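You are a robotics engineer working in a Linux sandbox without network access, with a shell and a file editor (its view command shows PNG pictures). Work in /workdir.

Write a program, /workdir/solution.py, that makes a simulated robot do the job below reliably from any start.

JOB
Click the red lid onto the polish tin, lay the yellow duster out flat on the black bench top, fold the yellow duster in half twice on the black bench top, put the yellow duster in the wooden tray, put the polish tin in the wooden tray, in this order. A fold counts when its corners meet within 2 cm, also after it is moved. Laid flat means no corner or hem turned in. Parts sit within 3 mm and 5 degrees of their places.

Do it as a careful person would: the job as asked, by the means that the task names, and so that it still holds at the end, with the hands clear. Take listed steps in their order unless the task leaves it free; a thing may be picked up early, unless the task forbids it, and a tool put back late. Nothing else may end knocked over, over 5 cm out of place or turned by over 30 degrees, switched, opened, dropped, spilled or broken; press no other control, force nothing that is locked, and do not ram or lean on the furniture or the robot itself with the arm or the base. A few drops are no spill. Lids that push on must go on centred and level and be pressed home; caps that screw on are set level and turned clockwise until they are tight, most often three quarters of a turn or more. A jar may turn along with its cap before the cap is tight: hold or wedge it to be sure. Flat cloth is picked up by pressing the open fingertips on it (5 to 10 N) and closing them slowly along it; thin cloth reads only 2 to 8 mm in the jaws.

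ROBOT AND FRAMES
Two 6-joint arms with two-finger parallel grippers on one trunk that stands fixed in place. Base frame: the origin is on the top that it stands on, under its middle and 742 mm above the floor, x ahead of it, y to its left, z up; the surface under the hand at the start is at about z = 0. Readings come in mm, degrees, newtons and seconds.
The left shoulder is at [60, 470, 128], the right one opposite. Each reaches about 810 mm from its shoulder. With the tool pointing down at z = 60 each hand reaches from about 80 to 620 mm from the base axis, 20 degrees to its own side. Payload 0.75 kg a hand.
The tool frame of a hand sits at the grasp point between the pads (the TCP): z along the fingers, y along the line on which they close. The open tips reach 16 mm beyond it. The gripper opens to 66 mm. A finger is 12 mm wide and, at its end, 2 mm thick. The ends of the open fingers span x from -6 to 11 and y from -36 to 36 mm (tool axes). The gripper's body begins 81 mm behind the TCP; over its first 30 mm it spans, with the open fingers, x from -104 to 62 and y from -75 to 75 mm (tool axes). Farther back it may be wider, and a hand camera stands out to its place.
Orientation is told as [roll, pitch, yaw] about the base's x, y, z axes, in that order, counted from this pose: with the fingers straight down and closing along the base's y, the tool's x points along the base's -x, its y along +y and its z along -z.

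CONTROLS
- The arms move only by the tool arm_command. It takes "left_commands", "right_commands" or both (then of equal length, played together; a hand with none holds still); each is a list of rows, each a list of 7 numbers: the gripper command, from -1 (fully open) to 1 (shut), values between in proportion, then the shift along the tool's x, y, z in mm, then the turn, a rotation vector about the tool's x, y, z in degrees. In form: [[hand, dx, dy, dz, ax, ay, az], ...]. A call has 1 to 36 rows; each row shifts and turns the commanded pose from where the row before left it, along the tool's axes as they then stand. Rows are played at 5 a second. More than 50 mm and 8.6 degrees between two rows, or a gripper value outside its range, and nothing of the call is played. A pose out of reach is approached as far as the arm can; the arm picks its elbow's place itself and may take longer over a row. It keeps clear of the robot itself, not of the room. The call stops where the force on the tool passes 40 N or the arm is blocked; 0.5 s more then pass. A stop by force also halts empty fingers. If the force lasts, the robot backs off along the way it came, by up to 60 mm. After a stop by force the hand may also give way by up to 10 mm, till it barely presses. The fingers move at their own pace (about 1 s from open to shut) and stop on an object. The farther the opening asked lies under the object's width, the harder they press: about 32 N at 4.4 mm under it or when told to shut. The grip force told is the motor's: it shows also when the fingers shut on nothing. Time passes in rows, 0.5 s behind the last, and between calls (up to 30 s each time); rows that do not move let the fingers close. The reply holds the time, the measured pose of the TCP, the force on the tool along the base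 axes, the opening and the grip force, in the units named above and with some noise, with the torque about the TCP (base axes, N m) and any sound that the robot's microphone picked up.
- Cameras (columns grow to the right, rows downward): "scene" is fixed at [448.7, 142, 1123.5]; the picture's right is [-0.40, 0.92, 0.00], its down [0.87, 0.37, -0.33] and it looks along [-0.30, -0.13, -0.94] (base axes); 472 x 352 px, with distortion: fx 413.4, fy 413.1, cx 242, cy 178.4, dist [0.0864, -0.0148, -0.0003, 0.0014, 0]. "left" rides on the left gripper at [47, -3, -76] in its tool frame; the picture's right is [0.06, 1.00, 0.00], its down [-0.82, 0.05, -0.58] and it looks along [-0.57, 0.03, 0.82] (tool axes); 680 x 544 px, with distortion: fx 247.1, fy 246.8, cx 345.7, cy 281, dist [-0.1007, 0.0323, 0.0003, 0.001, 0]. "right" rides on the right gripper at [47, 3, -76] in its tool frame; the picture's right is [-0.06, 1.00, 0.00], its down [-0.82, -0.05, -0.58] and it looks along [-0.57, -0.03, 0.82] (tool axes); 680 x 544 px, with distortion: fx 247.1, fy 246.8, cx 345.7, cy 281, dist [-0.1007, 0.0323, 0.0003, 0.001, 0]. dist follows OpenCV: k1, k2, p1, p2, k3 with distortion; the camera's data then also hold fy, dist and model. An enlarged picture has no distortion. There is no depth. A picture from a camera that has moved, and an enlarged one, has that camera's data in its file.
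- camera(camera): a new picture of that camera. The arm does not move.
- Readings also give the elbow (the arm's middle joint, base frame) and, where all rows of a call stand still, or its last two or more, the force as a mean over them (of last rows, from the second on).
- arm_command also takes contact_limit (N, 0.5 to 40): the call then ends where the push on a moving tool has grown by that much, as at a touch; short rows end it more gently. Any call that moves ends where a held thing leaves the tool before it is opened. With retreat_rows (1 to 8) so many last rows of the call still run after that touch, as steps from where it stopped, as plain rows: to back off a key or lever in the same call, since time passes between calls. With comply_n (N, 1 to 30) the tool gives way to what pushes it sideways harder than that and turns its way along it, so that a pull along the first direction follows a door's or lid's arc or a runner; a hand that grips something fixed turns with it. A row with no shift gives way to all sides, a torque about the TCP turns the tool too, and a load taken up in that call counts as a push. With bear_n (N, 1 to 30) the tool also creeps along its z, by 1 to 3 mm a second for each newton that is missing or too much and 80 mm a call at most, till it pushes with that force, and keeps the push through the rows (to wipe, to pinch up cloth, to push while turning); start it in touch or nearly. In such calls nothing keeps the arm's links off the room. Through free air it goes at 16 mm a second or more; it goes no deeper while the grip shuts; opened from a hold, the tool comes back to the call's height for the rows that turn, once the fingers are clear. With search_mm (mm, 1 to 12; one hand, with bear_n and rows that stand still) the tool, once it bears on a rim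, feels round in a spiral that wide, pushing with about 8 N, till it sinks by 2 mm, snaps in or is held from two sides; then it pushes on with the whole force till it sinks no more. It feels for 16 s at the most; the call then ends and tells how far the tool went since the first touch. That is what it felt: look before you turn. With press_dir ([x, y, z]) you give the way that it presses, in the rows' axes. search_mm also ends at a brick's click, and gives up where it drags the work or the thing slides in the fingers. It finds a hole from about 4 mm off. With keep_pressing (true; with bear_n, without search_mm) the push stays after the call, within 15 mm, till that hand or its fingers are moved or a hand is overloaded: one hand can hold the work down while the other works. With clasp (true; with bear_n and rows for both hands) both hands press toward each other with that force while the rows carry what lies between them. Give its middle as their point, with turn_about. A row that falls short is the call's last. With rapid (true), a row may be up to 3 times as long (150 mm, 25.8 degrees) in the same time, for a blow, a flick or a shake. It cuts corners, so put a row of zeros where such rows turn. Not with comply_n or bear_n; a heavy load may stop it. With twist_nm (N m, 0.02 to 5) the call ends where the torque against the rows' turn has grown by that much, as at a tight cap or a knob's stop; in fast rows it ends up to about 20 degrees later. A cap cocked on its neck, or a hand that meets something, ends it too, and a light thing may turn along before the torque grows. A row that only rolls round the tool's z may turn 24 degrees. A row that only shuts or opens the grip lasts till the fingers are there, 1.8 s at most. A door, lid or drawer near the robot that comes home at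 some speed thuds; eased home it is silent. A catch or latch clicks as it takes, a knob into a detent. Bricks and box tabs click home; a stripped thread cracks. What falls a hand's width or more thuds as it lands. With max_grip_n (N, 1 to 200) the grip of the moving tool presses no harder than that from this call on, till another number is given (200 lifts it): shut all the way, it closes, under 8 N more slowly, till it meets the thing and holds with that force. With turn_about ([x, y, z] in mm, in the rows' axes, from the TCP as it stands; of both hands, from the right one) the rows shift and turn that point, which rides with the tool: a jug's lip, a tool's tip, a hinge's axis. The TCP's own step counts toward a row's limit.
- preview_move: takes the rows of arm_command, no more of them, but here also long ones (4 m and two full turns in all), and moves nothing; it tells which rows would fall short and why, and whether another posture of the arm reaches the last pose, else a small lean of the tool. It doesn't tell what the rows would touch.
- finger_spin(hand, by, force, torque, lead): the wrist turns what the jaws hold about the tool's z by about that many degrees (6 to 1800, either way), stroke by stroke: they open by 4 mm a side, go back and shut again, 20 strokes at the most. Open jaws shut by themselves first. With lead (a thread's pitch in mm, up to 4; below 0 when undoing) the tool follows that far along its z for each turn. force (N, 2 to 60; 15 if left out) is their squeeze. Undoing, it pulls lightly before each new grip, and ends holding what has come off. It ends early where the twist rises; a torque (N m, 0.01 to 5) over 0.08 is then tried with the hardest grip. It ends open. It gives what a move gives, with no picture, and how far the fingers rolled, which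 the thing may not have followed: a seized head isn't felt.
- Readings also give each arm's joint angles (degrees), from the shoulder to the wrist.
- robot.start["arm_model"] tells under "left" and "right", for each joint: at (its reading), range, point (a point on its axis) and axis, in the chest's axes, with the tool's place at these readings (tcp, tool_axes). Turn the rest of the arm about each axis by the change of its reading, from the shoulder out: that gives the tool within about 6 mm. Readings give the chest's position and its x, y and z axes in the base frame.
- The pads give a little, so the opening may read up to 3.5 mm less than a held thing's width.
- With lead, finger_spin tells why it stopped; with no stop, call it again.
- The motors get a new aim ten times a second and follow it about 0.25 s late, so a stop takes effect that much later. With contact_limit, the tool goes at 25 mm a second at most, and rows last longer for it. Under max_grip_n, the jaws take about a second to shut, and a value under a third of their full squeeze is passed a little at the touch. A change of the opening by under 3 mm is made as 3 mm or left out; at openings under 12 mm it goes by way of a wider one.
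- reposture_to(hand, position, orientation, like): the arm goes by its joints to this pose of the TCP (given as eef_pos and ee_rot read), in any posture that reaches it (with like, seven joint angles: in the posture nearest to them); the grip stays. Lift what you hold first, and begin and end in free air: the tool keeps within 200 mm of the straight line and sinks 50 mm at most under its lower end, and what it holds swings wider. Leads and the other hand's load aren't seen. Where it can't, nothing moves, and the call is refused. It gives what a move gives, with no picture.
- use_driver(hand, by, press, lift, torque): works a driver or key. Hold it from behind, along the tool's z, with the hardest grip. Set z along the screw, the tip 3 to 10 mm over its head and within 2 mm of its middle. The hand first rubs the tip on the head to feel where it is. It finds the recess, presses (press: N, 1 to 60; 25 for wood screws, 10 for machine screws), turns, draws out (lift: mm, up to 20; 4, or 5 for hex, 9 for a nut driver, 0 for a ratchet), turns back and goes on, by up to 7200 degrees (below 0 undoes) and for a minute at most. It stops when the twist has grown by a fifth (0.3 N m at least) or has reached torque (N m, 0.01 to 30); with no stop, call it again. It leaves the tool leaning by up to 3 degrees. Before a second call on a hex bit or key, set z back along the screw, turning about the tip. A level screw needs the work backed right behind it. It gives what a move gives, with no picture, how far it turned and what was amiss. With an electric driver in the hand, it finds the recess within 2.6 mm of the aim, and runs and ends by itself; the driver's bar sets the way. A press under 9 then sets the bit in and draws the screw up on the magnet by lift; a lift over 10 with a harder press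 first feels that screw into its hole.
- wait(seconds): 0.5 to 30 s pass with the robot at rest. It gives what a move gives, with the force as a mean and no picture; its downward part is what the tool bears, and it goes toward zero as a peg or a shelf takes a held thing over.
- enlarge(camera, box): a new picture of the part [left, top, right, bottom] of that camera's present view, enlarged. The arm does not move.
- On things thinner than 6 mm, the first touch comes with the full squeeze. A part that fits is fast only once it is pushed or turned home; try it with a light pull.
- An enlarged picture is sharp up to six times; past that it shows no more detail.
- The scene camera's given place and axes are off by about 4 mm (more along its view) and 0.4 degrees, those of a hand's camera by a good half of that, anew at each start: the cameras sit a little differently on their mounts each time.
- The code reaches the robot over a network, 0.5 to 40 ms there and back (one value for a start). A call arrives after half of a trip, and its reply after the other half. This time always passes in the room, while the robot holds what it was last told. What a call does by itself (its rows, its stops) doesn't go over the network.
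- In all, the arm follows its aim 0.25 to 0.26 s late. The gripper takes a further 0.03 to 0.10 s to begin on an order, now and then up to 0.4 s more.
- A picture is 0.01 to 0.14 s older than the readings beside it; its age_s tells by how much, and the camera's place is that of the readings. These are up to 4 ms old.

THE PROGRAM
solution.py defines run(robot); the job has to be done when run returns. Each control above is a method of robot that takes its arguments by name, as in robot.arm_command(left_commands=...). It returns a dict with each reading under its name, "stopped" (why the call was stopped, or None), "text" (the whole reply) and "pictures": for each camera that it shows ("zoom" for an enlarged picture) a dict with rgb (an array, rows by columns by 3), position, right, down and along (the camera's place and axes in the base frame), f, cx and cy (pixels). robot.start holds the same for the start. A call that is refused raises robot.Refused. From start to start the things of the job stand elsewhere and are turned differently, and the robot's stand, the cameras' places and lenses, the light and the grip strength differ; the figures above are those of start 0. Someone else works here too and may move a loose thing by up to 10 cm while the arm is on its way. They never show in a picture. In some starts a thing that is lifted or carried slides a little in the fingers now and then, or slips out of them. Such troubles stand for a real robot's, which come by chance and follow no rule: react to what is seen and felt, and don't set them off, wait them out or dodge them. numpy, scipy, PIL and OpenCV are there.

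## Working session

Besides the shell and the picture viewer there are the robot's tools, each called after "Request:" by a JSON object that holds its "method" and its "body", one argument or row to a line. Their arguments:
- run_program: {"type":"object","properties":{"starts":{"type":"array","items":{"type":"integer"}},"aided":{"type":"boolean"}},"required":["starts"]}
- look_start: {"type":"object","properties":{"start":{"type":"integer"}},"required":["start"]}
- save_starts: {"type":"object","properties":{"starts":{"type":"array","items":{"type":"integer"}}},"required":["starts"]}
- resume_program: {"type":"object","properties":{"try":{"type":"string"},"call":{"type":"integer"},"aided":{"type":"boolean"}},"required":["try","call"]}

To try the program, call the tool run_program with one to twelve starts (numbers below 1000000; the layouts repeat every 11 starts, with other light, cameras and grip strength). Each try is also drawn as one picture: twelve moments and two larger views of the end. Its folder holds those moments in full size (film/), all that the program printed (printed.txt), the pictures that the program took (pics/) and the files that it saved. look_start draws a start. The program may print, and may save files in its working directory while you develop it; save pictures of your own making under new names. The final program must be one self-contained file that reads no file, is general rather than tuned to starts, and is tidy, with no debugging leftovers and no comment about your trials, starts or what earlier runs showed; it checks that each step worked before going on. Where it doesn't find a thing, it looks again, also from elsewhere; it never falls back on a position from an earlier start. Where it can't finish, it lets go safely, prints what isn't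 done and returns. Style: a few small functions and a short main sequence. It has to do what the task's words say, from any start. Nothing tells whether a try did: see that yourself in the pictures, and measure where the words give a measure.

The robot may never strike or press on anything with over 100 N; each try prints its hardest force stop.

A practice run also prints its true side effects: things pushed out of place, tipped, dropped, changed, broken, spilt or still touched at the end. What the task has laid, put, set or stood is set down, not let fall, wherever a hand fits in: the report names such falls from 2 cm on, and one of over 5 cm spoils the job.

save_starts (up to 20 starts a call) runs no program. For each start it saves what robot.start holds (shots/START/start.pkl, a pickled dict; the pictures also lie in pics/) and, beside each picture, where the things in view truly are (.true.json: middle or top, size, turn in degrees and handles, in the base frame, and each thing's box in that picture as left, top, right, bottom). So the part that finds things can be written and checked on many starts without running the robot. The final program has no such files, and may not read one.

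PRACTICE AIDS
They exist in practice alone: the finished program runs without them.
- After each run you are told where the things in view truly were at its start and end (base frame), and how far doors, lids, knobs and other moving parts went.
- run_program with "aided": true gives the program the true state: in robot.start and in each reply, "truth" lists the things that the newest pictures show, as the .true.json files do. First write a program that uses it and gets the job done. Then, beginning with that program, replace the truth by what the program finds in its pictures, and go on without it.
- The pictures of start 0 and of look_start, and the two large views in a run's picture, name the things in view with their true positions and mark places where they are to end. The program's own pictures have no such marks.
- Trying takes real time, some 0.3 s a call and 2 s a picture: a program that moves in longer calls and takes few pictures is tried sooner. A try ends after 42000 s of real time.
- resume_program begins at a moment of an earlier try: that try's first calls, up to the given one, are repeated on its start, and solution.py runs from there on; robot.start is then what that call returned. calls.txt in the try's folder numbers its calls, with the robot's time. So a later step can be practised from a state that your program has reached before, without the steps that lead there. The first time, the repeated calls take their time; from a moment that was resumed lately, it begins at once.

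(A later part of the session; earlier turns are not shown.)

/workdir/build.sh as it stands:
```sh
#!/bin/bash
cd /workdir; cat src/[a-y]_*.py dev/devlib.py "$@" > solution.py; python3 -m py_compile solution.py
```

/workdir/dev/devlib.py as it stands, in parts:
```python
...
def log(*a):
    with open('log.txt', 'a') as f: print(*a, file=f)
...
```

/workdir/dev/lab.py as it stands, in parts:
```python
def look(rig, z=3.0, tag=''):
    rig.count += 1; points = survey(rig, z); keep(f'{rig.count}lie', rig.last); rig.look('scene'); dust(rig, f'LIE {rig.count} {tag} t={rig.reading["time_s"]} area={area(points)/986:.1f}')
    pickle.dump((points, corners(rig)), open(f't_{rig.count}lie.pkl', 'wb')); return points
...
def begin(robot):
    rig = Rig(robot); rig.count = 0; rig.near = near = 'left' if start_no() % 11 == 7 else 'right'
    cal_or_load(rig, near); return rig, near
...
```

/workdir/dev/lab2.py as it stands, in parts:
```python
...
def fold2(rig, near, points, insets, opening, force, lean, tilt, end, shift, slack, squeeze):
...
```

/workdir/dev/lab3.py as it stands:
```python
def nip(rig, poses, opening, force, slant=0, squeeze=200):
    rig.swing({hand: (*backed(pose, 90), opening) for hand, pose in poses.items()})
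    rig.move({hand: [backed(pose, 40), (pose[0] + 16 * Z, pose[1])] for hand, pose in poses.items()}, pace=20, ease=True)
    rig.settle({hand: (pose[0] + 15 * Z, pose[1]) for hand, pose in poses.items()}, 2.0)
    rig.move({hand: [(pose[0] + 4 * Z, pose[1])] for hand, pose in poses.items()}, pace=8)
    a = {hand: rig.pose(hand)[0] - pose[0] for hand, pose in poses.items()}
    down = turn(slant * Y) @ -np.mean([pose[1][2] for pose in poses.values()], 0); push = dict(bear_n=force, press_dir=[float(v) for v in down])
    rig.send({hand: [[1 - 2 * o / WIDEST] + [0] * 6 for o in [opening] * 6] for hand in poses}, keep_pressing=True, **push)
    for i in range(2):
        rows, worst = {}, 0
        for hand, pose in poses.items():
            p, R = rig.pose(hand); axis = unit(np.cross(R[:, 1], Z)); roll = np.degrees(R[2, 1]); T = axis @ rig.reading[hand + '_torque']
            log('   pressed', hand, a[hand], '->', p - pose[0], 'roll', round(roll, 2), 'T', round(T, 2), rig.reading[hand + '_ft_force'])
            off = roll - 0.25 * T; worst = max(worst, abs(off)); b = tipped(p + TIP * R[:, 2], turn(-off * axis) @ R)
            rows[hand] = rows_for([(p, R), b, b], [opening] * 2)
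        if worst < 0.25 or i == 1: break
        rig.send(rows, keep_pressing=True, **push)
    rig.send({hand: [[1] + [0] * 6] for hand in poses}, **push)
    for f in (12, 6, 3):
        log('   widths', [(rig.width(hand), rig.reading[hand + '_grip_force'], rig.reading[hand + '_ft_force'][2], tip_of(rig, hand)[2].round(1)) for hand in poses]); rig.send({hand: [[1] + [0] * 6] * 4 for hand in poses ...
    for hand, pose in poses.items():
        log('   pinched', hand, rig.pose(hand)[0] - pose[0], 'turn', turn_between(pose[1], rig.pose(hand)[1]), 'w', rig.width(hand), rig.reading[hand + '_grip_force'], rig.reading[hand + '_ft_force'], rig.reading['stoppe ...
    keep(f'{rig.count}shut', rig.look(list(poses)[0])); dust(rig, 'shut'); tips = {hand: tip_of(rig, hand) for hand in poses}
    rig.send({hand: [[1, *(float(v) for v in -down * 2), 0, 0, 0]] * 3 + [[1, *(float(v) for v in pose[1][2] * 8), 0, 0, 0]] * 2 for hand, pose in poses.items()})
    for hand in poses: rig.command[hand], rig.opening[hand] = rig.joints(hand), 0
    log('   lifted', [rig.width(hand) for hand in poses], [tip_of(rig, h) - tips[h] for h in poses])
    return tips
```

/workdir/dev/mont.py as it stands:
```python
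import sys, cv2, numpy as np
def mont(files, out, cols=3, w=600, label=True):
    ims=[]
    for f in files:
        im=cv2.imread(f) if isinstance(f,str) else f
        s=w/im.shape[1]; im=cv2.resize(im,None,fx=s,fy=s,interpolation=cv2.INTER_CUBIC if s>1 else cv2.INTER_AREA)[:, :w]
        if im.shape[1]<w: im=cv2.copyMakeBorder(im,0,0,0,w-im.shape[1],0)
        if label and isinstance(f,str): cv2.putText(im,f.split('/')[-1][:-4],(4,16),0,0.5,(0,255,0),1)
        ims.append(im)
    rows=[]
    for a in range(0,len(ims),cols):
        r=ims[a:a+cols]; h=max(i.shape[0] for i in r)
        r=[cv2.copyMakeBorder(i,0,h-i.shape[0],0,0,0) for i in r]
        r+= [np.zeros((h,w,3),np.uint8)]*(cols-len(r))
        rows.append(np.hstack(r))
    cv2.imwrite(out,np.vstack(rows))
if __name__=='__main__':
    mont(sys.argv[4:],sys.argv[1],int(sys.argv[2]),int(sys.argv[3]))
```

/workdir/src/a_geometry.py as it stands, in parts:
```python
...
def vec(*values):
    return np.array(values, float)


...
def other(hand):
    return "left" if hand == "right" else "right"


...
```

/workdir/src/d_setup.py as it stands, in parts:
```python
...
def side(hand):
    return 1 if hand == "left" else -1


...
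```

View /workdir/v/a.png

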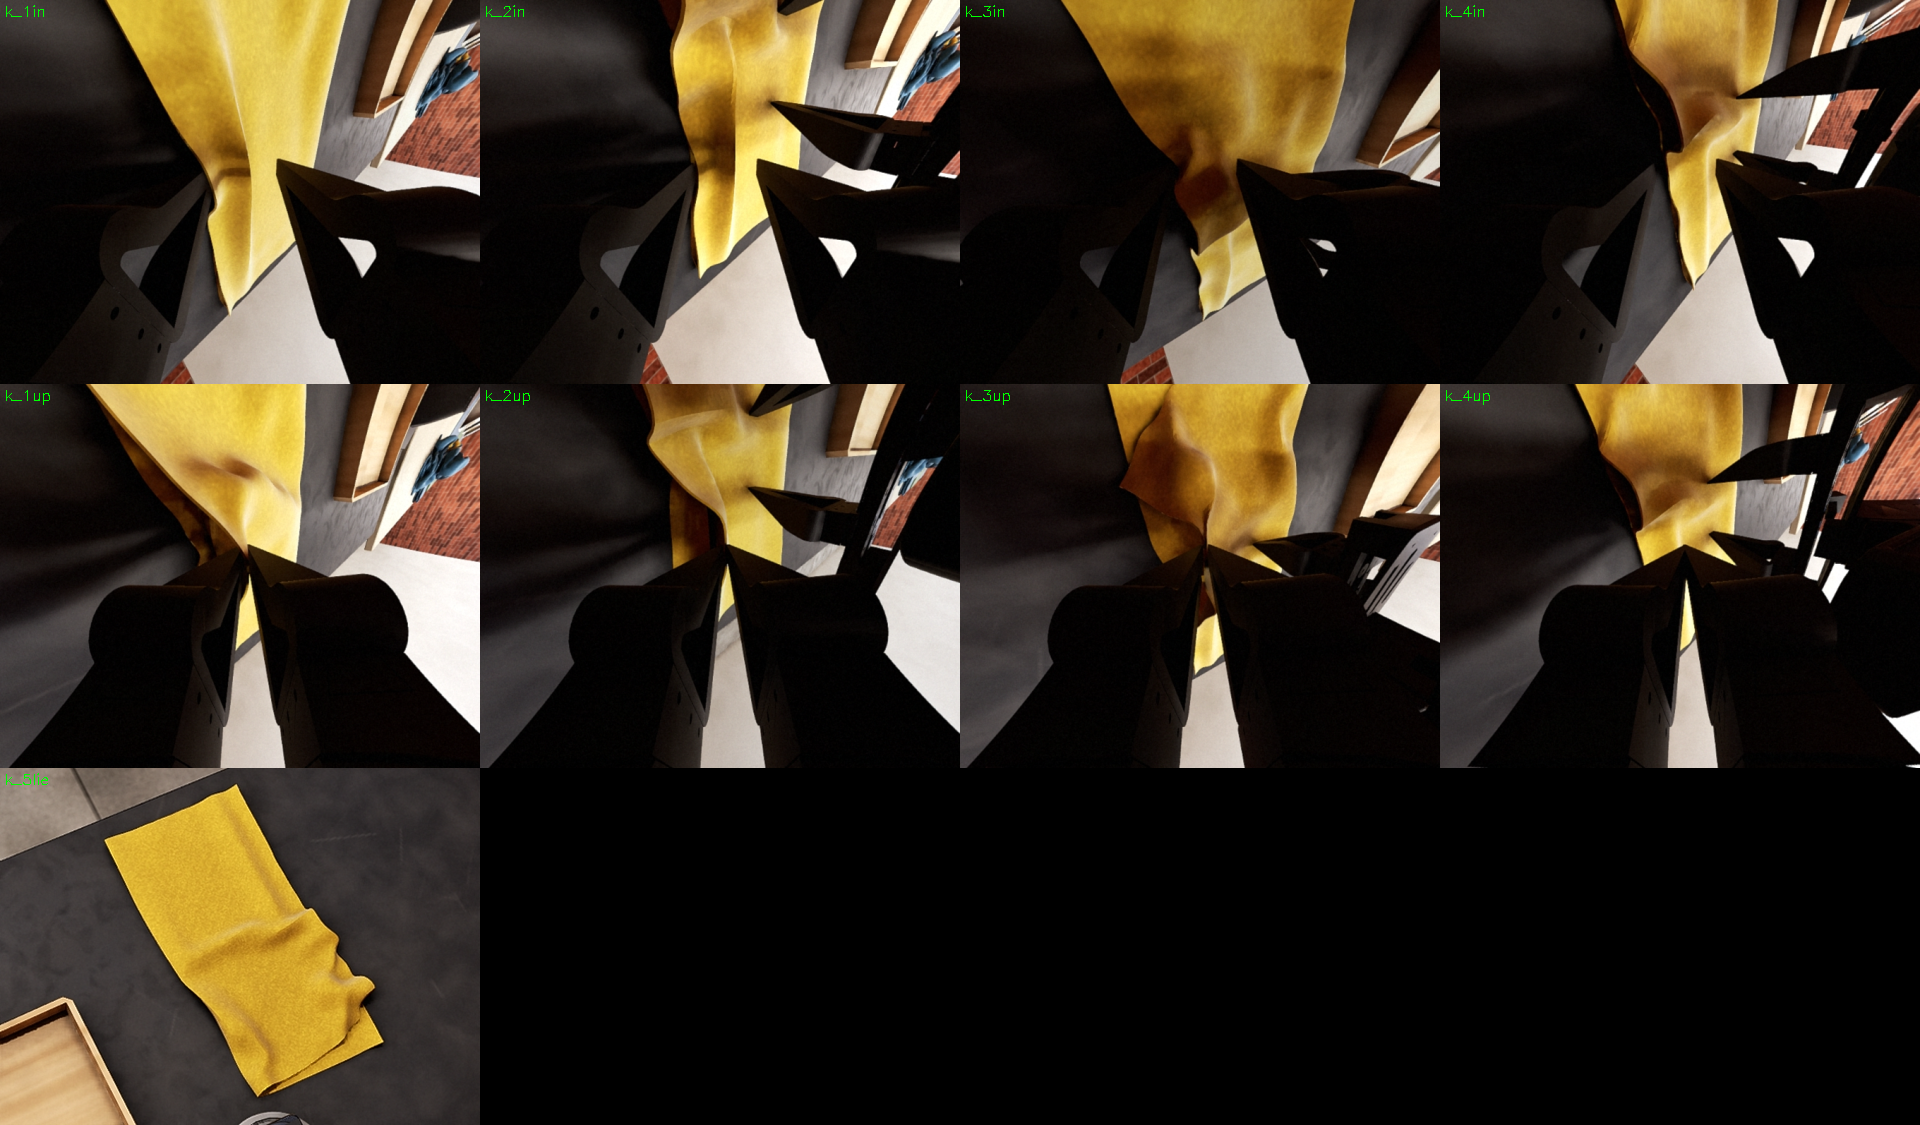

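```bash
cd /workdir && cat > dev/e15.py <<'E'
def run(robot):
    rig, near = begin(robot); far, s = other(near), side(near)
    v = (int(os.getcwd().split('/')[-1][:3]) - 33) % 3; log('variant', v)
    points = pickle.load(open('/workdir/runs/024_start6/t_1lie.pkl', 'rb'))[0]
    opening, force, squeeze = ((64, 21, 200), (44, 22, 200), (64, 22, 200))[v]
    if fold2(rig, near, points, (21, 25), opening, force, 30, 35, vec(300, 65 * s, 0), -6.5, 3, squeeze): look(rig, 6)
E
sed -i 's/for f in (12, 6, 3):/for f in (10, 4):/' dev/lab3.py
./build.sh dev/lab.py dev/lab2.py dev/lab3.py dev/e15.py
```

```text
(no output)
```

Request:
{"method": "resume_program", "body": {
  "try": "016_start6",
  "call": 266,
  "aided": true
}}

```text
start 6: the program ran to its end; ended at 361 s after 28 calls; force stops 0; side effects: none; picture: runs/033_start6/film.png
truly, at the start (base frame, mm): polish tin middle [251.0, -212.0, 18.0], turned 168.0 degrees; polish tin lid middle [300.0, -333.0, 7.0], turned -88.0 degrees; yellow duster middle [-196.0, -110.0, 25.0], its own corners [[-164.0, -148.0, 1.0], [-145.0, -19.0, 2.0], [-147.0, -116.0, 59.0], [-212.0, -218.0, 7.0]], 18% lying open; black bench top top [90.0, -100.0, 0.0], turned 90.0 degrees; wooden tray top [73.0, 220.0, 6.0], turned 91.0 degrees
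truly, at the end (base frame, mm): polish tin middle [303.0, -550.0, 18.0], turned 94.0 degrees; polish tin lid middle [303.0, -550.0, 33.0], turned -140.0 degrees; yellow duster middle [242.0, -75.0, 4.0], its own corners [[169.0, -146.0, 9.0], [173.0, -145.0, 10.0], [182.0, -168.0, 1.0], [174.0, -159.0, 2.0]], 28% lying open; black bench top top [90.0, -100.0, 0.0], turned 90.0 degrees; wooden tray top [73.0, 220.0, 6.0], turned 91.0 degrees; wooden tray middle [73.0, 220.0, 14.0], turned 91.0 degrees
```

```bash
cd /workdir/runs/033_start6 && cut -c1-220 log.txt; python3 ../../dev/mont.py ../../v/a.png 3 620 k_*.png
```

```text
variant 0
fold2 [220.9 -92.    0. ] 113.57336165821414 -86.98619420505153
   pressed right [0.6 2.2 6.7] -> [2.4 4.5 6.3] roll -0.62 T 0.68 [-1.0, -2.8, 26.5]
   pressed left [ 0.2 -0.4  9.1] -> [ 0.8 -1.   7. ] roll 0.45 T -0.68 [-0.1, -0.6, 20.5]
   pressed right [0.6 2.2 6.7] -> [2.4 4.4 6.3] roll -0.46 T 0.23 [-4.5, -1.6, 24.1]
   pressed left [ 0.2 -0.4  9.1] -> [ 0.9 -0.9  6.9] roll 0.11 T -0.28 [0.6, -1.8, 21.6]
   widths [(6.3, 9.2, 28.3, np.float64(6.5)), (10.9, 18.7, 25.8, np.float64(7.7))]
   widths [(4.3, 20.0, 13.9, np.float64(6.8)), (10.7, 17.4, 16.6, np.float64(7.7))]
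   pinched right [5.  2.9 6.6] turn [ 0.5 -1.   0.8] w 4.3 20.1 [0.1, 1.6, 7.5] None 345.8
   pinched left [ 0.6 -1.2  7.2] turn [-0.3 -3.5 -0.1] w 10.7 17.9 [-0.5, 0.4, 11.2] None 345.8
   duster shut [[110, -185, 4], [115, -190, 5], [358, -160, 17], [352, -162, 10]] open 0.41 top 28.0
   lifted [4.3, 10.0] [array([-6.8, -1.6, 10.3]), array([-2.6,  6.5,  0.1])]
span 105.70158921215975
hang t=350.9 real=211 left p=[111.6  -3.2 180.6] z=[0.0, -0.48, -0.88] F=[2.8, -7.7, 0.9] w=10.0 q=[-81.8   5.1  97.7  -6.1  48.6  10.2] 
hang t=350.9 real=211 right p=[ 112.1 -130.6  182.2] z=[0.01, 0.5, -0.87] F=[2.2, 4.0, -0.6] w=4.2 q=[ 76.6 -20.2 124.3  10.8  47.2 -14.4] 
   duster hang [[91, -149, 40], [91, -151, 46], [135, -166, 47], [123, -158, 42]] open 0.08 top 190.0
laid t=354.3 real=254 left p=[307.7  -3.6  30.8] z=[-0.5, -0.51, -0.7] F=[-7.4, 6.2, 0.7] w=9.6 q=[-46.4  41.8  76.4 -51.   69.2  55.2] 
laid t=354.3 real=254 right p=[ 306.7 -130.    27.7] z=[-0.5, 0.5, -0.71] F=[-6.6, -3.0, 0.9] w=4.2 q=[ 33.2  28.  102.5  51.5  69.4 -69.9] 
   duster laid [[171, -150, 8], [175, -149, 10], [184, -171, 1], [177, -162, 2]] open 0.25 top 33.0
   duster LIE 1  t=361.1 area=25.9 [[169, -146, 9], [173, -145, 10], [182, -168, 1], [174, -159, 2]] open 0.28 top 17.0
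```

View /workdir/v/a.png

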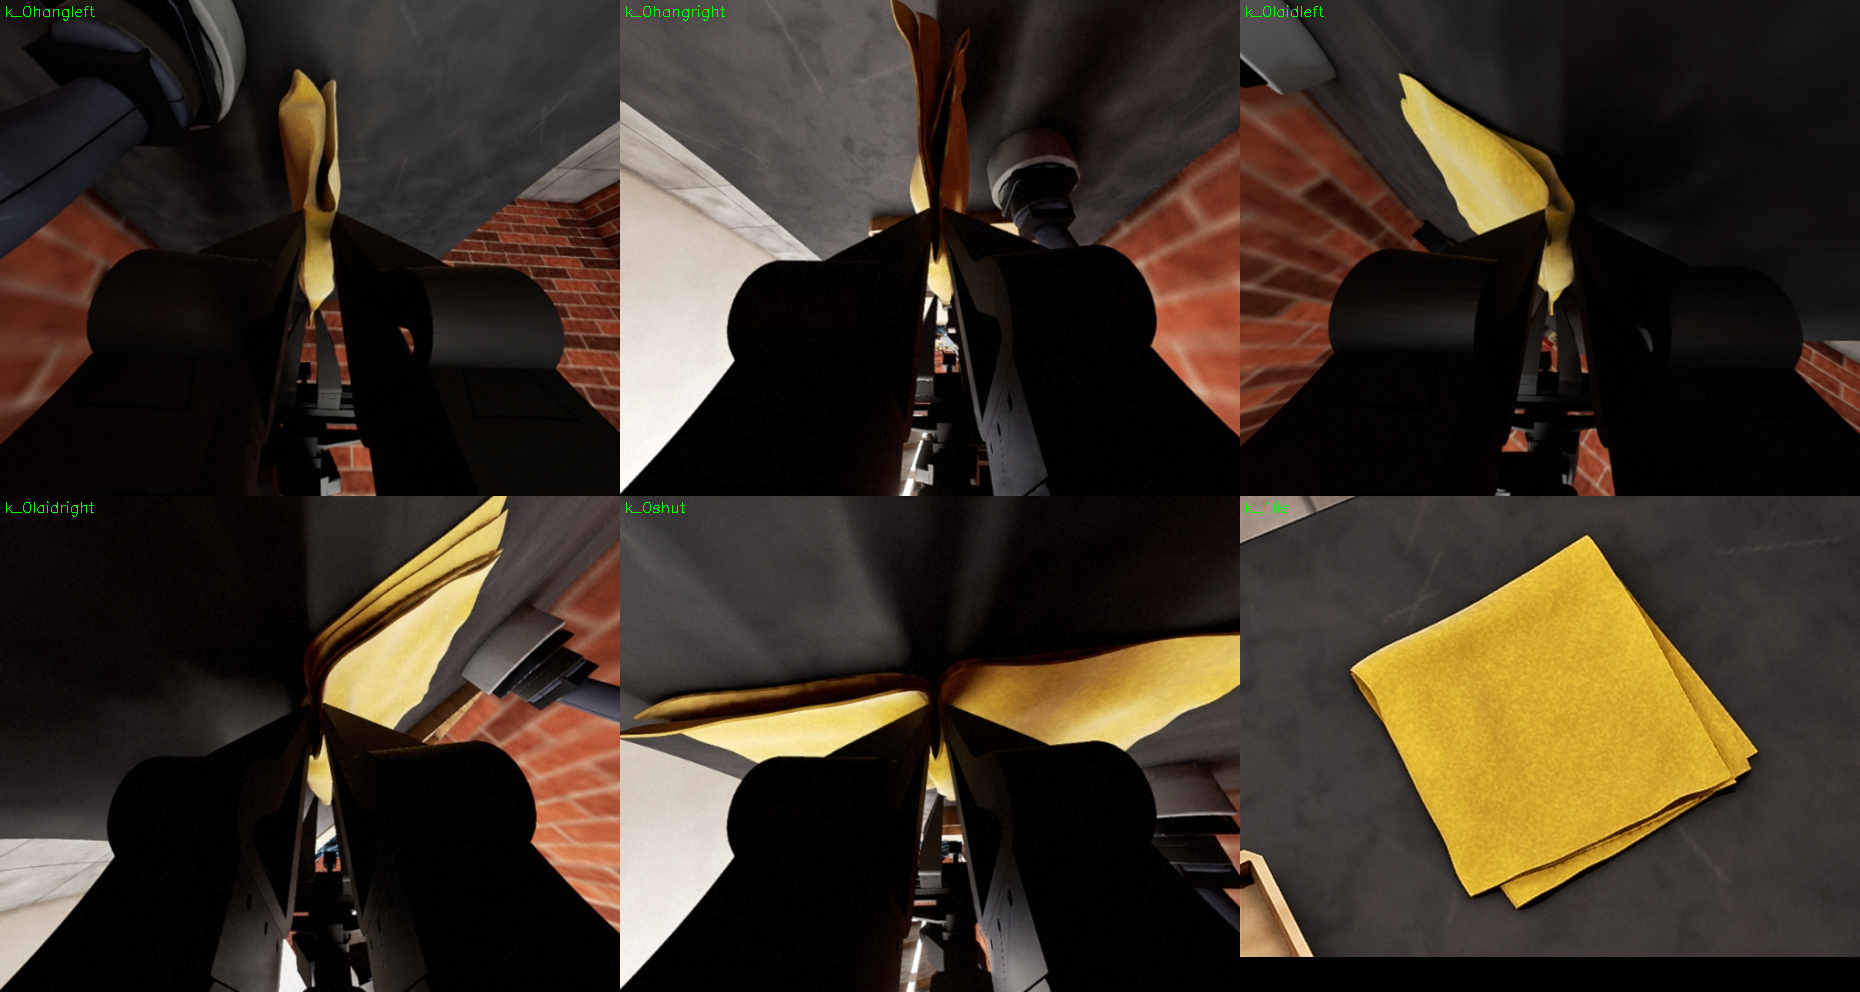

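```bash
cd /workdir && ls && wc -l src/*.py dev/*.py && cat build.sh && cat src/a_geometry.py src/b_calib.py
```

```text
__pycache__
build.sh
dev
pics
runs
shots
solution.py
src
start0
v
   214 src/a_geometry.py
   124 src/b_calib.py
   129 src/c_rig.py
    47 src/d_setup.py
    93 src/e_find.py
   147 src/f_tin.py
   183 src/g_cloth.py
    96 dev/ba.py
    19 dev/caltest.py
    15 dev/camerr.py
    28 dev/devlib.py
    26 dev/e1.py
    17 dev/e10.py
    10 dev/e11.py
    22 dev/e12.py
    26 dev/e13.py
    75 dev/e14.py
     6 dev/e15.py
    16 dev/e16.py
    24 dev/e17.py
    21 dev/e2.py
    15 dev/e3.py
    41 dev/e4.py
    45 dev/e5.py
    30 dev/e6.py
    16 dev/e7.py
    43 dev/e8.py
    15 dev/e9.py
    29 dev/fake.py
    17 dev/fit.py
    14 dev/fr.py
   136 dev/lab.py
    65 dev/lab2.py
    27 dev/lab3.py
   108 dev/lib0.py
    18 dev/mont.py
    15 dev/o1.py
     9 dev/o2.py
    23 dev/o3.py
    20 dev/o4.py
    22 dev/o5.py
    19 dev/seq.py
    11 dev/t1.py
  2076 total
#!/bin/bash
cd /workdir; cat src/[a-y]_*.py dev/devlib.py "$@" > solution.py; python3 -m py_compile solution.py
"""Close the polish tin, lay the duster out, fold it twice and put both in the tray.

Lengths are in mm, angles in degrees and places in the base frame, with the bench top at z = 0.
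A pose is a pair (point, rotation matrix) of a hand's tool.
"""
from collections import namedtuple

import cv2
import numpy as np
from scipy.optimize import least_squares
from scipy.spatial.transform import Rotation

HANDS = ("left", "right")
SHOULDER = {"left": np.array([60.0, 470, 128]), "right": np.array([60.0, -470, 128])}
UPPER_ARM, FOREARM, TOOL = np.array([60.0, 0, 300]), np.array([0.0, 0, 300]), 200.0
JOINT_LOW, JOINT_HIGH = (-165, -95, 36, -165, -95, -160), (165, 66, 168, 165, 118, 160)
X, Y, Z = np.eye(3)
FINGERS_DOWN = np.diag([-1.0, 1, -1])
FLANGE = np.array([[0.0, 0, 1], [0, 1, 0], [-1, 0, 0]])
TIP = 16.0  # the fingertips reach this far beyond the tool point
WIDEST = 66.0


class Trouble(Exception):
    """A step cannot be finished."""


# ---------------------------------------------------------------- geometry

def vec(*values):
    return np.array(values, float)


def norm(v):
    return np.linalg.norm(v, axis=-1)


def unit(v):
    return v / norm(v)[..., None]


def at(point, z):
    """The point's place on the bench, at height z."""
    return vec(point[0], point[1], z)


def turn(rotation_vector):
    return cv2.Rodrigues(np.radians(np.asarray(rotation_vector, float)))[0]


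def turn_between(a, b):
    """Rotation vector from orientation a to b, in the axes of a."""
    return Rotation.from_matrix(a.T @ b).as_rotvec(degrees=True)


def bearing(v):
    return np.degrees(np.arctan2(v[1], v[0]))


def heading(angle):
    return turn(angle * Z) @ X


def wrap(angle):
    return (angle + 180) % 360 - 180


def aim(yaw, tilt=0.0, toward=None):
    """Fingers down with the camera looking along `yaw`, then leaned to point `toward` a bearing."""
    toward = yaw if toward is None else toward
    return turn(-tilt * heading(toward + 90)) @ turn(yaw * Z) @ FINGERS_DOWN


def outward(hand, point):
    return bearing(at(point, 0) - SHOULDER[hand])


def other(hand):
    return "left" if hand == "right" else "right"


def forward(hand, q):
    """Tool pose for the six joint angles."""
    waist = turn(q[0] * Z)
    fore = waist @ turn((q[1] + q[2]) * Y)
    wrist = SHOULDER[hand] + waist @ turn(q[1] * Y) @ UPPER_ARM + fore @ FOREARM
    rot = fore @ turn(-90 * Y) @ turn(q[3] * X) @ turn(q[4] * Y) @ turn(q[5] * X) @ FLANGE
    return wrist + TOOL * rot[:, 2], rot


def inverse(hand, point, rot, roll=0.0):
    """Joint angles for a tool pose, in the wrist posture whose forearm roll is nearest to `roll`."""
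    wrist = point - TOOL * rot[:, 2] - SHOULDER[hand]
    reach, upper, lower = norm(wrist[:2]), norm(UPPER_ARM), norm(FOREARM)
    spread = (upper ** 2 + wrist @ wrist - lower ** 2) / (2 * upper * norm(wrist))
    lean = np.arctan2(reach, wrist[2]) - np.arccos(np.clip(spread, -1, 1))
    fore = np.degrees(np.arctan2(reach - upper * np.sin(lean), wrist[2] - upper * np.cos(lean)))
    shoulder = np.degrees(lean - np.arctan2(UPPER_ARM[0], UPPER_ARM[2]))
    w = (turn(bearing(wrist) * Z) @ turn((fore - 90) * Y)).T @ rot @ FLANGE.T
    a, c = np.degrees(np.arctan2(w[1, 0], -w[2, 0])), np.degrees(np.arctan2(w[0, 1], w[0, 2]))
    b = np.degrees(np.arccos(np.clip(w[0, 0], -1, 1)))
    if abs(wrap(a - roll)) > 90:
        a, b, c = wrap(a + 180), -b, wrap(c + 180)
    return vec(bearing(wrist), shoulder, fore - shoulder, a, b, c)


def reachable(hand, point, rot):
    q = inverse(hand, point, rot)
    return bool(np.all(q > JOINT_LOW) and np.all(q < JOINT_HIGH))


def reaching(hand, tip, yaw, toward=None, most=80):
    """The pose with the fingertips at `tip`, leaned toward a bearing no more than the arm needs; None if there is none."""
    for tilt in range(0, most + 1, 2):
        rot = aim(yaw, tilt, outward(hand, tip) if toward is None else toward)
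        if reachable(hand, tip - TIP * rot[:, 2], rot):
            return tip - TIP * rot[:, 2], rot
    return None


def trunk_room(point, rot):
    """How far the gripper's body stays from the robot's leaning trunk."""
    body = point + vec(*[(x, y, z) for x in (-104, -20, 62) for y in (-75, 0, 75) for z in (-81, -130)]) @ rot.T
    return norm(body[:, :2] + np.outer(0.24 * (body[:, 2] - 50), X[:2])).min() - 22


# ---------------------------------------------------------------- pictures

def lens(picture):
    matrix = np.array([[picture["f"], 0, picture["cx"]], [0, picture.get("fy", picture["f"]), picture["cy"]], [0, 0, 1]])
    return matrix, np.asarray(picture.get("dist", np.zeros(5)), float)


def camera_axes(picture):
    return np.column_stack([picture["right"], picture["down"], picture["along"]])


def placed(picture, position, axes):
    return {**picture, "position": position, "right": axes[:, 0], "down": axes[:, 1], "along": axes[:, 2]}


def project(picture, points):
    """Pixels of points; those beside or behind the camera fall far outside the picture."""
    local = (np.reshape(points, (-1, 3)) - picture["position"]) @ camera_axes(picture)
    matrix, (k1, k2, p1, p2, k3) = lens(picture)
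    ahead = local[:, 2] > 0.4 * norm(local)
    x, y = (local[:, :2] / np.where(ahead, local[:, 2], 1)[:, None]).T
    r2 = x * x + y * y
    k = 1 + r2 * (k1 + r2 * (k2 + r2 * k3))
    bent = np.column_stack([x * k + 2 * p1 * x * y + p2 * (r2 + 2 * x * x), y * k + p1 * (r2 + 2 * y * y) + 2 * p2 * x * y])
    return np.where(ahead[:, None], bent * matrix.diagonal()[:2] + matrix[:2, 2], -1e4)


def rays(picture, pixels):
    pixels = np.reshape(pixels, (-1, 1, 2)).astype(float)
    flat = cv2.undistortPointsIter(pixels, *lens(picture), None, None, (3, 40, 1e-6))[:, 0]
    return unit(np.column_stack([flat, np.ones(len(flat))]) @ camera_axes(picture).T)


def on_level(picture, pixels, z=0.0):
    """Where the pixels' rays meet the level plane at height z."""
    ways = rays(picture, pixels)
    return picture["position"] + ways * ((z - picture["position"][2]) / np.minimum(ways[:, 2:], -1e-3))


class Map:
    """A square grid on the bench, into which pictures are drawn as seen from straight above."""

    def __init__(self, middle, half, step):
        self.origin, self.step = np.asarray(middle[:2]) - half, step
        self.size = int(2 * half / step)
        self.places = self.place(np.stack(np.meshgrid(range(self.size), range(self.size)), -1))

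    def place(self, cells, z=0.0):
        flat = self.origin + np.asarray(cells, float) * self.step
        return np.concatenate([flat, np.full_like(flat[..., :1], z)], -1)

    def cell(self, points):
        return (np.asarray(points)[..., :2] - self.origin) / self.step

    def draw(self, picture, *layers, z=0.0):
        pixels = project(picture, self.places + z * Z).reshape(self.size, self.size, 2).astype(np.float32)
        return [cv2.remap(layer, pixels, None, cv2.INTER_LINEAR) for layer in layers]


def blur(image, sigma):
    return cv2.GaussianBlur(np.asarray(image, np.float32), (0, 0), sigma)


def disc(radius):
    return cv2.getStructuringElement(cv2.MORPH_ELLIPSE, (2 * int(radius) + 1,) * 2)


def patches(mask, least=1):
    """The connected parts of a mask with at least so many pixels, the largest first."""
    count, labels, stats, _ = cv2.connectedComponentsWithStats(mask.astype(np.uint8))
    return [labels == i for i in sorted(range(1, count), key=lambda i: -stats[i, 4]) if stats[i, 4] >= least]


def outline(mask):
    contours = cv2.findContours(mask.astype(np.uint8), cv2.RETR_EXTERNAL, cv2.CHAIN_APPROX_NONE)[0]
    return max(contours, key=len)[:, 0].astype(float)


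def past_fingers(picture):
    """Mask of the pixels that the open fingers leave free; all of them for the scene camera."""
    height, width = picture["rgb"].shape[:2]
    if picture["camera"] == "scene":
        return np.ones((height, width), np.uint8)
    rim = [(-1.8, -1.6), (1.8, -1.6), (1.8, -0.12), (1.1, -0.1), (0.3, -0.31), (0.24, -0.08), (0.55, 0.82), (0.68, 1.3),
           (-0.68, 1.3), (-0.57, 0.82), (-0.24, -0.08), (-0.29, -0.31), (-1.15, -0.14), (-1.8, -0.15)]
    matrix = lens(picture)[0]
    return cv2.fillPoly(np.zeros((height, width), np.uint8), [np.int32(rim * matrix.diagonal()[:2] + matrix[:2, 2])], 1)


# ---------------------------------------------------------------- calibration

class Calibration:
    """What lies between the readings and the truth: joint zeros, sag, arm bases and camera mounts."""

    ARM = vec(1.5, 1, 1.5, 4, 3, 2, 0.5, 0.5, 0.5, 10, 10, 10, 0.5, 0.5, 1.5, 1.5, 1.5, 0.2, 0.2, 0.2)
    SCENE = vec(4, 4, 6, 0.4, 0.4, 0.4)
    COUNT = 2 * len(ARM) + len(SCENE)

    def __init__(self, values=None):
        self.values = np.zeros(self.COUNT) if values is None else values
        left, right, scene = np.split(self.values * np.r_[self.ARM, self.ARM, self.SCENE], [len(self.ARM), 2 * len(self.ARM)])
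        self.arm = {hand: np.split(errors, [6, 9, 12, 14]) for hand, errors in zip(HANDS, (left, right))}
        self.mount = {"scene": scene, **{hand: self.arm[hand][4] for hand in HANDS}}

    def joint_error(self, hand, q):
        zeros, sag = self.arm[hand][:2]
        upper, fore, tool = np.sin(np.radians([q[1] + 11, q[1] + q[2], q[1] + q[2] + q[4]]))
        return zeros + vec(0, sag[0] * (upper + fore), sag[1] * fore, 0, sag[2] * tool, 0)

    def true_pose(self, hand, q):
        """Where the tool is when its joints read q."""
        point, rot = forward(hand, q + self.joint_error(hand, q))
        shift, lean = self.arm[hand][2], turn([*self.arm[hand][3], 0])
        return SHOULDER[hand] + shift + lean @ (point - SHOULDER[hand]), lean @ rot

    def joints_for(self, hand, point, rot, roll=0.0):
        """What the joints must read for the tool to be at this pose."""
        shift, lean = self.arm[hand][2], turn([*self.arm[hand][3], 0])
        q = inverse(hand, SHOULDER[hand] + lean.T @ (point - shift - SHOULDER[hand]), lean.T @ rot, roll)
        return q - self.joint_error(hand, q)

    def correct(self, picture):
        """The picture with its camera's true place and axes."""
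        camera, (position, axes) = picture["camera"], picture["mount"]
        position, axes = position + self.mount[camera][:3], turn(self.mount[camera][3:]) @ axes
        if camera == "scene":
            return placed(picture, position, axes)
        point, rot = self.true_pose(camera, picture["joints"])
        return placed(picture, point + rot @ position, rot @ axes)


def bench_grain(picture, grid):
    """The bench top's faint scratches and smudges on the grid, and the mask of where they show."""
    rgb = blur(picture["rgb"], 0.7)
    top = rgb.max(2)
    plain = (top - rgb.min(2) < 0.4 * top + 4) & (top > 12) & (top < 170)
    shade, seen = grid.draw(picture, np.log(rgb.mean(2) + 5), plain * np.float32(past_fingers(picture)))
    sharp = norm(grid.places - picture["position"]) ** 2 < 3.5 * picture["position"][2] * picture["f"]
    smooth = cv2.morphologyEx(shade, cv2.MORPH_GRADIENT, disc(2)) < 0.3
    parts = patches(cv2.erode(np.uint8((seen > 0.99) & sharp & smooth), disc(2)), 1500)
    mask = np.float32(sum(parts, np.zeros(shade.shape)))

    def mean(image, sigma):
        return blur(image * mask, sigma) / (blur(mask, sigma) + 1e-6)

    grain = (mean(shade, 0.9) - mean(shade, 5)) * mask
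    return np.clip(grain / np.sqrt(mean(grain ** 2, 10) + 0.004 ** 2), -3, 3), mask


def match_grain(first, second, search, half=16):
    """Rows (x1, y1, x2, y2) of grid cells that show the same spot in two views."""
    (grain, mask), (target, target_mask) = first, second
    size = (2 * half + 1,) * 2
    shared = (cv2.blur(mask, size) > 0.85) & (cv2.blur(target_mask, size) > 0.5)
    energy = np.pad(cv2.boxFilter(target ** 2, -1, size, normalize=False), search + half) + 100
    grain, target, pairs = np.pad(grain, search + half), np.pad(target, search + half), []
    for y, x in np.argwhere(shared[::16, ::16]) * 16 + search + half:
        patch = grain[y - half:y + half + 1, x - half:x + half + 1]
        window = target[y - half - search:y + half + search + 1, x - half - search:x + half + search + 1]
        score = cv2.matchTemplate(window, patch, cv2.TM_CCORR)
        score /= np.sqrt((patch ** 2).sum() * energy[y - search:y + search + 1, x - search:x + search + 1] + 1e-6)
        v, u = np.unravel_index(score.argmax(), score.shape)
        if score[v, u] > 0.4 and 0 < min(u, v) and max(u, v) < 2 * search:
            fine = [(a - c) / (2 * (a - 2 * b + c)) for a, b, c in (score[v, u - 1:u + 2], score[v - 1:v + 2, u])]
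            pairs.append(vec(x, y, x + u - search + fine[0], y + v - search + fine[1]) - search - half)
    if len(pairs) >= 6:
        pairs = np.array(pairs)
        warp, good = cv2.estimateAffine2D(pairs[:, :2].copy(), pairs[:, 2:].copy(), ransacReprojThreshold=2.5)
        if warp is not None and good.sum() >= 6 and np.abs(warp[:, :2] - np.eye(2)).max() < 0.3:
            return pairs[good[:, 0] > 0]
    return np.zeros((0, 4))


def shared_spots(pictures, grid, search):
    """For each spot of the bench that two pictures share: both their numbers and rays (camera axes)."""
    grains = [bench_grain(picture, grid) for picture in pictures]
    numbers, ways = [np.zeros((0, 2), int)], [np.zeros((0, 2, 3))]
    for i, j in zip(*np.triu_indices(len(pictures), 1)):
        pairs = match_grain(grains[i], grains[j], search)
        pairs = pairs[::1 + len(pairs) // 40]
        numbers.append(np.tile((i, j), (len(pairs), 1)))
        ways.append(np.stack([(grid.place(cells) - pictures[k]["position"]) @ camera_axes(pictures[k])
                              for k, cells in ((i, pairs[:, :2]), (j, pairs[:, 2:]))], 1))
    return np.concatenate(numbers), np.concatenate(ways)


def fit_calibration(pictures, middle):
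    """The calibration under which all pictures agree on the bench, and how many spots each camera shares."""
    calibration, grid = Calibration(), Map(middle, 330, 1.5)
    heights = vec(*(picture["position"][2] for picture in pictures))
    postures = [(picture["camera"], picture["joints"]) for picture in pictures if picture["camera"] in HANDS]
    read = np.array([forward(*posture)[0] for posture in postures])

    def gaps(trial):
        views = [trial.correct(picture) for picture in pictures]
        origin = np.array([view["position"] for view in views])[numbers]
        way = np.einsum("nkij,nkj->nki", np.array([camera_axes(view) for view in views])[numbers], ways)
        spot = origin[..., :2] - way[..., :2] * origin[..., 2:] / way[..., 2:]
        return (spot[:, 0] - spot[:, 1]) * (heights[numbers] / origin[..., 2]).mean(1, keepdims=True)

    def misfit(values, scale):
        trial = Calibration(values)
        gap = gaps(trial)
        drift = np.array([trial.true_pose(*posture)[0] for posture in postures]) - read
        return np.r_[(0.5 * gap / np.sqrt(1 + norm(gap)[:, None] / scale)).ravel(), drift.ravel() / 10, values]

    for search in (44, 24, 8):
        numbers, ways = shared_spots([calibration.correct(picture) for picture in pictures], grid, search)
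        calibration = Calibration(least_squares(misfit, calibration.values, args=(search / 16,), max_nfev=12).x)
    agreeing = [pictures[k]["camera"] for k in numbers[norm(gaps(calibration)) < 2].ravel()]
    return calibration, {camera: agreeing.count(camera) for camera in (*HANDS, "scene")}
```

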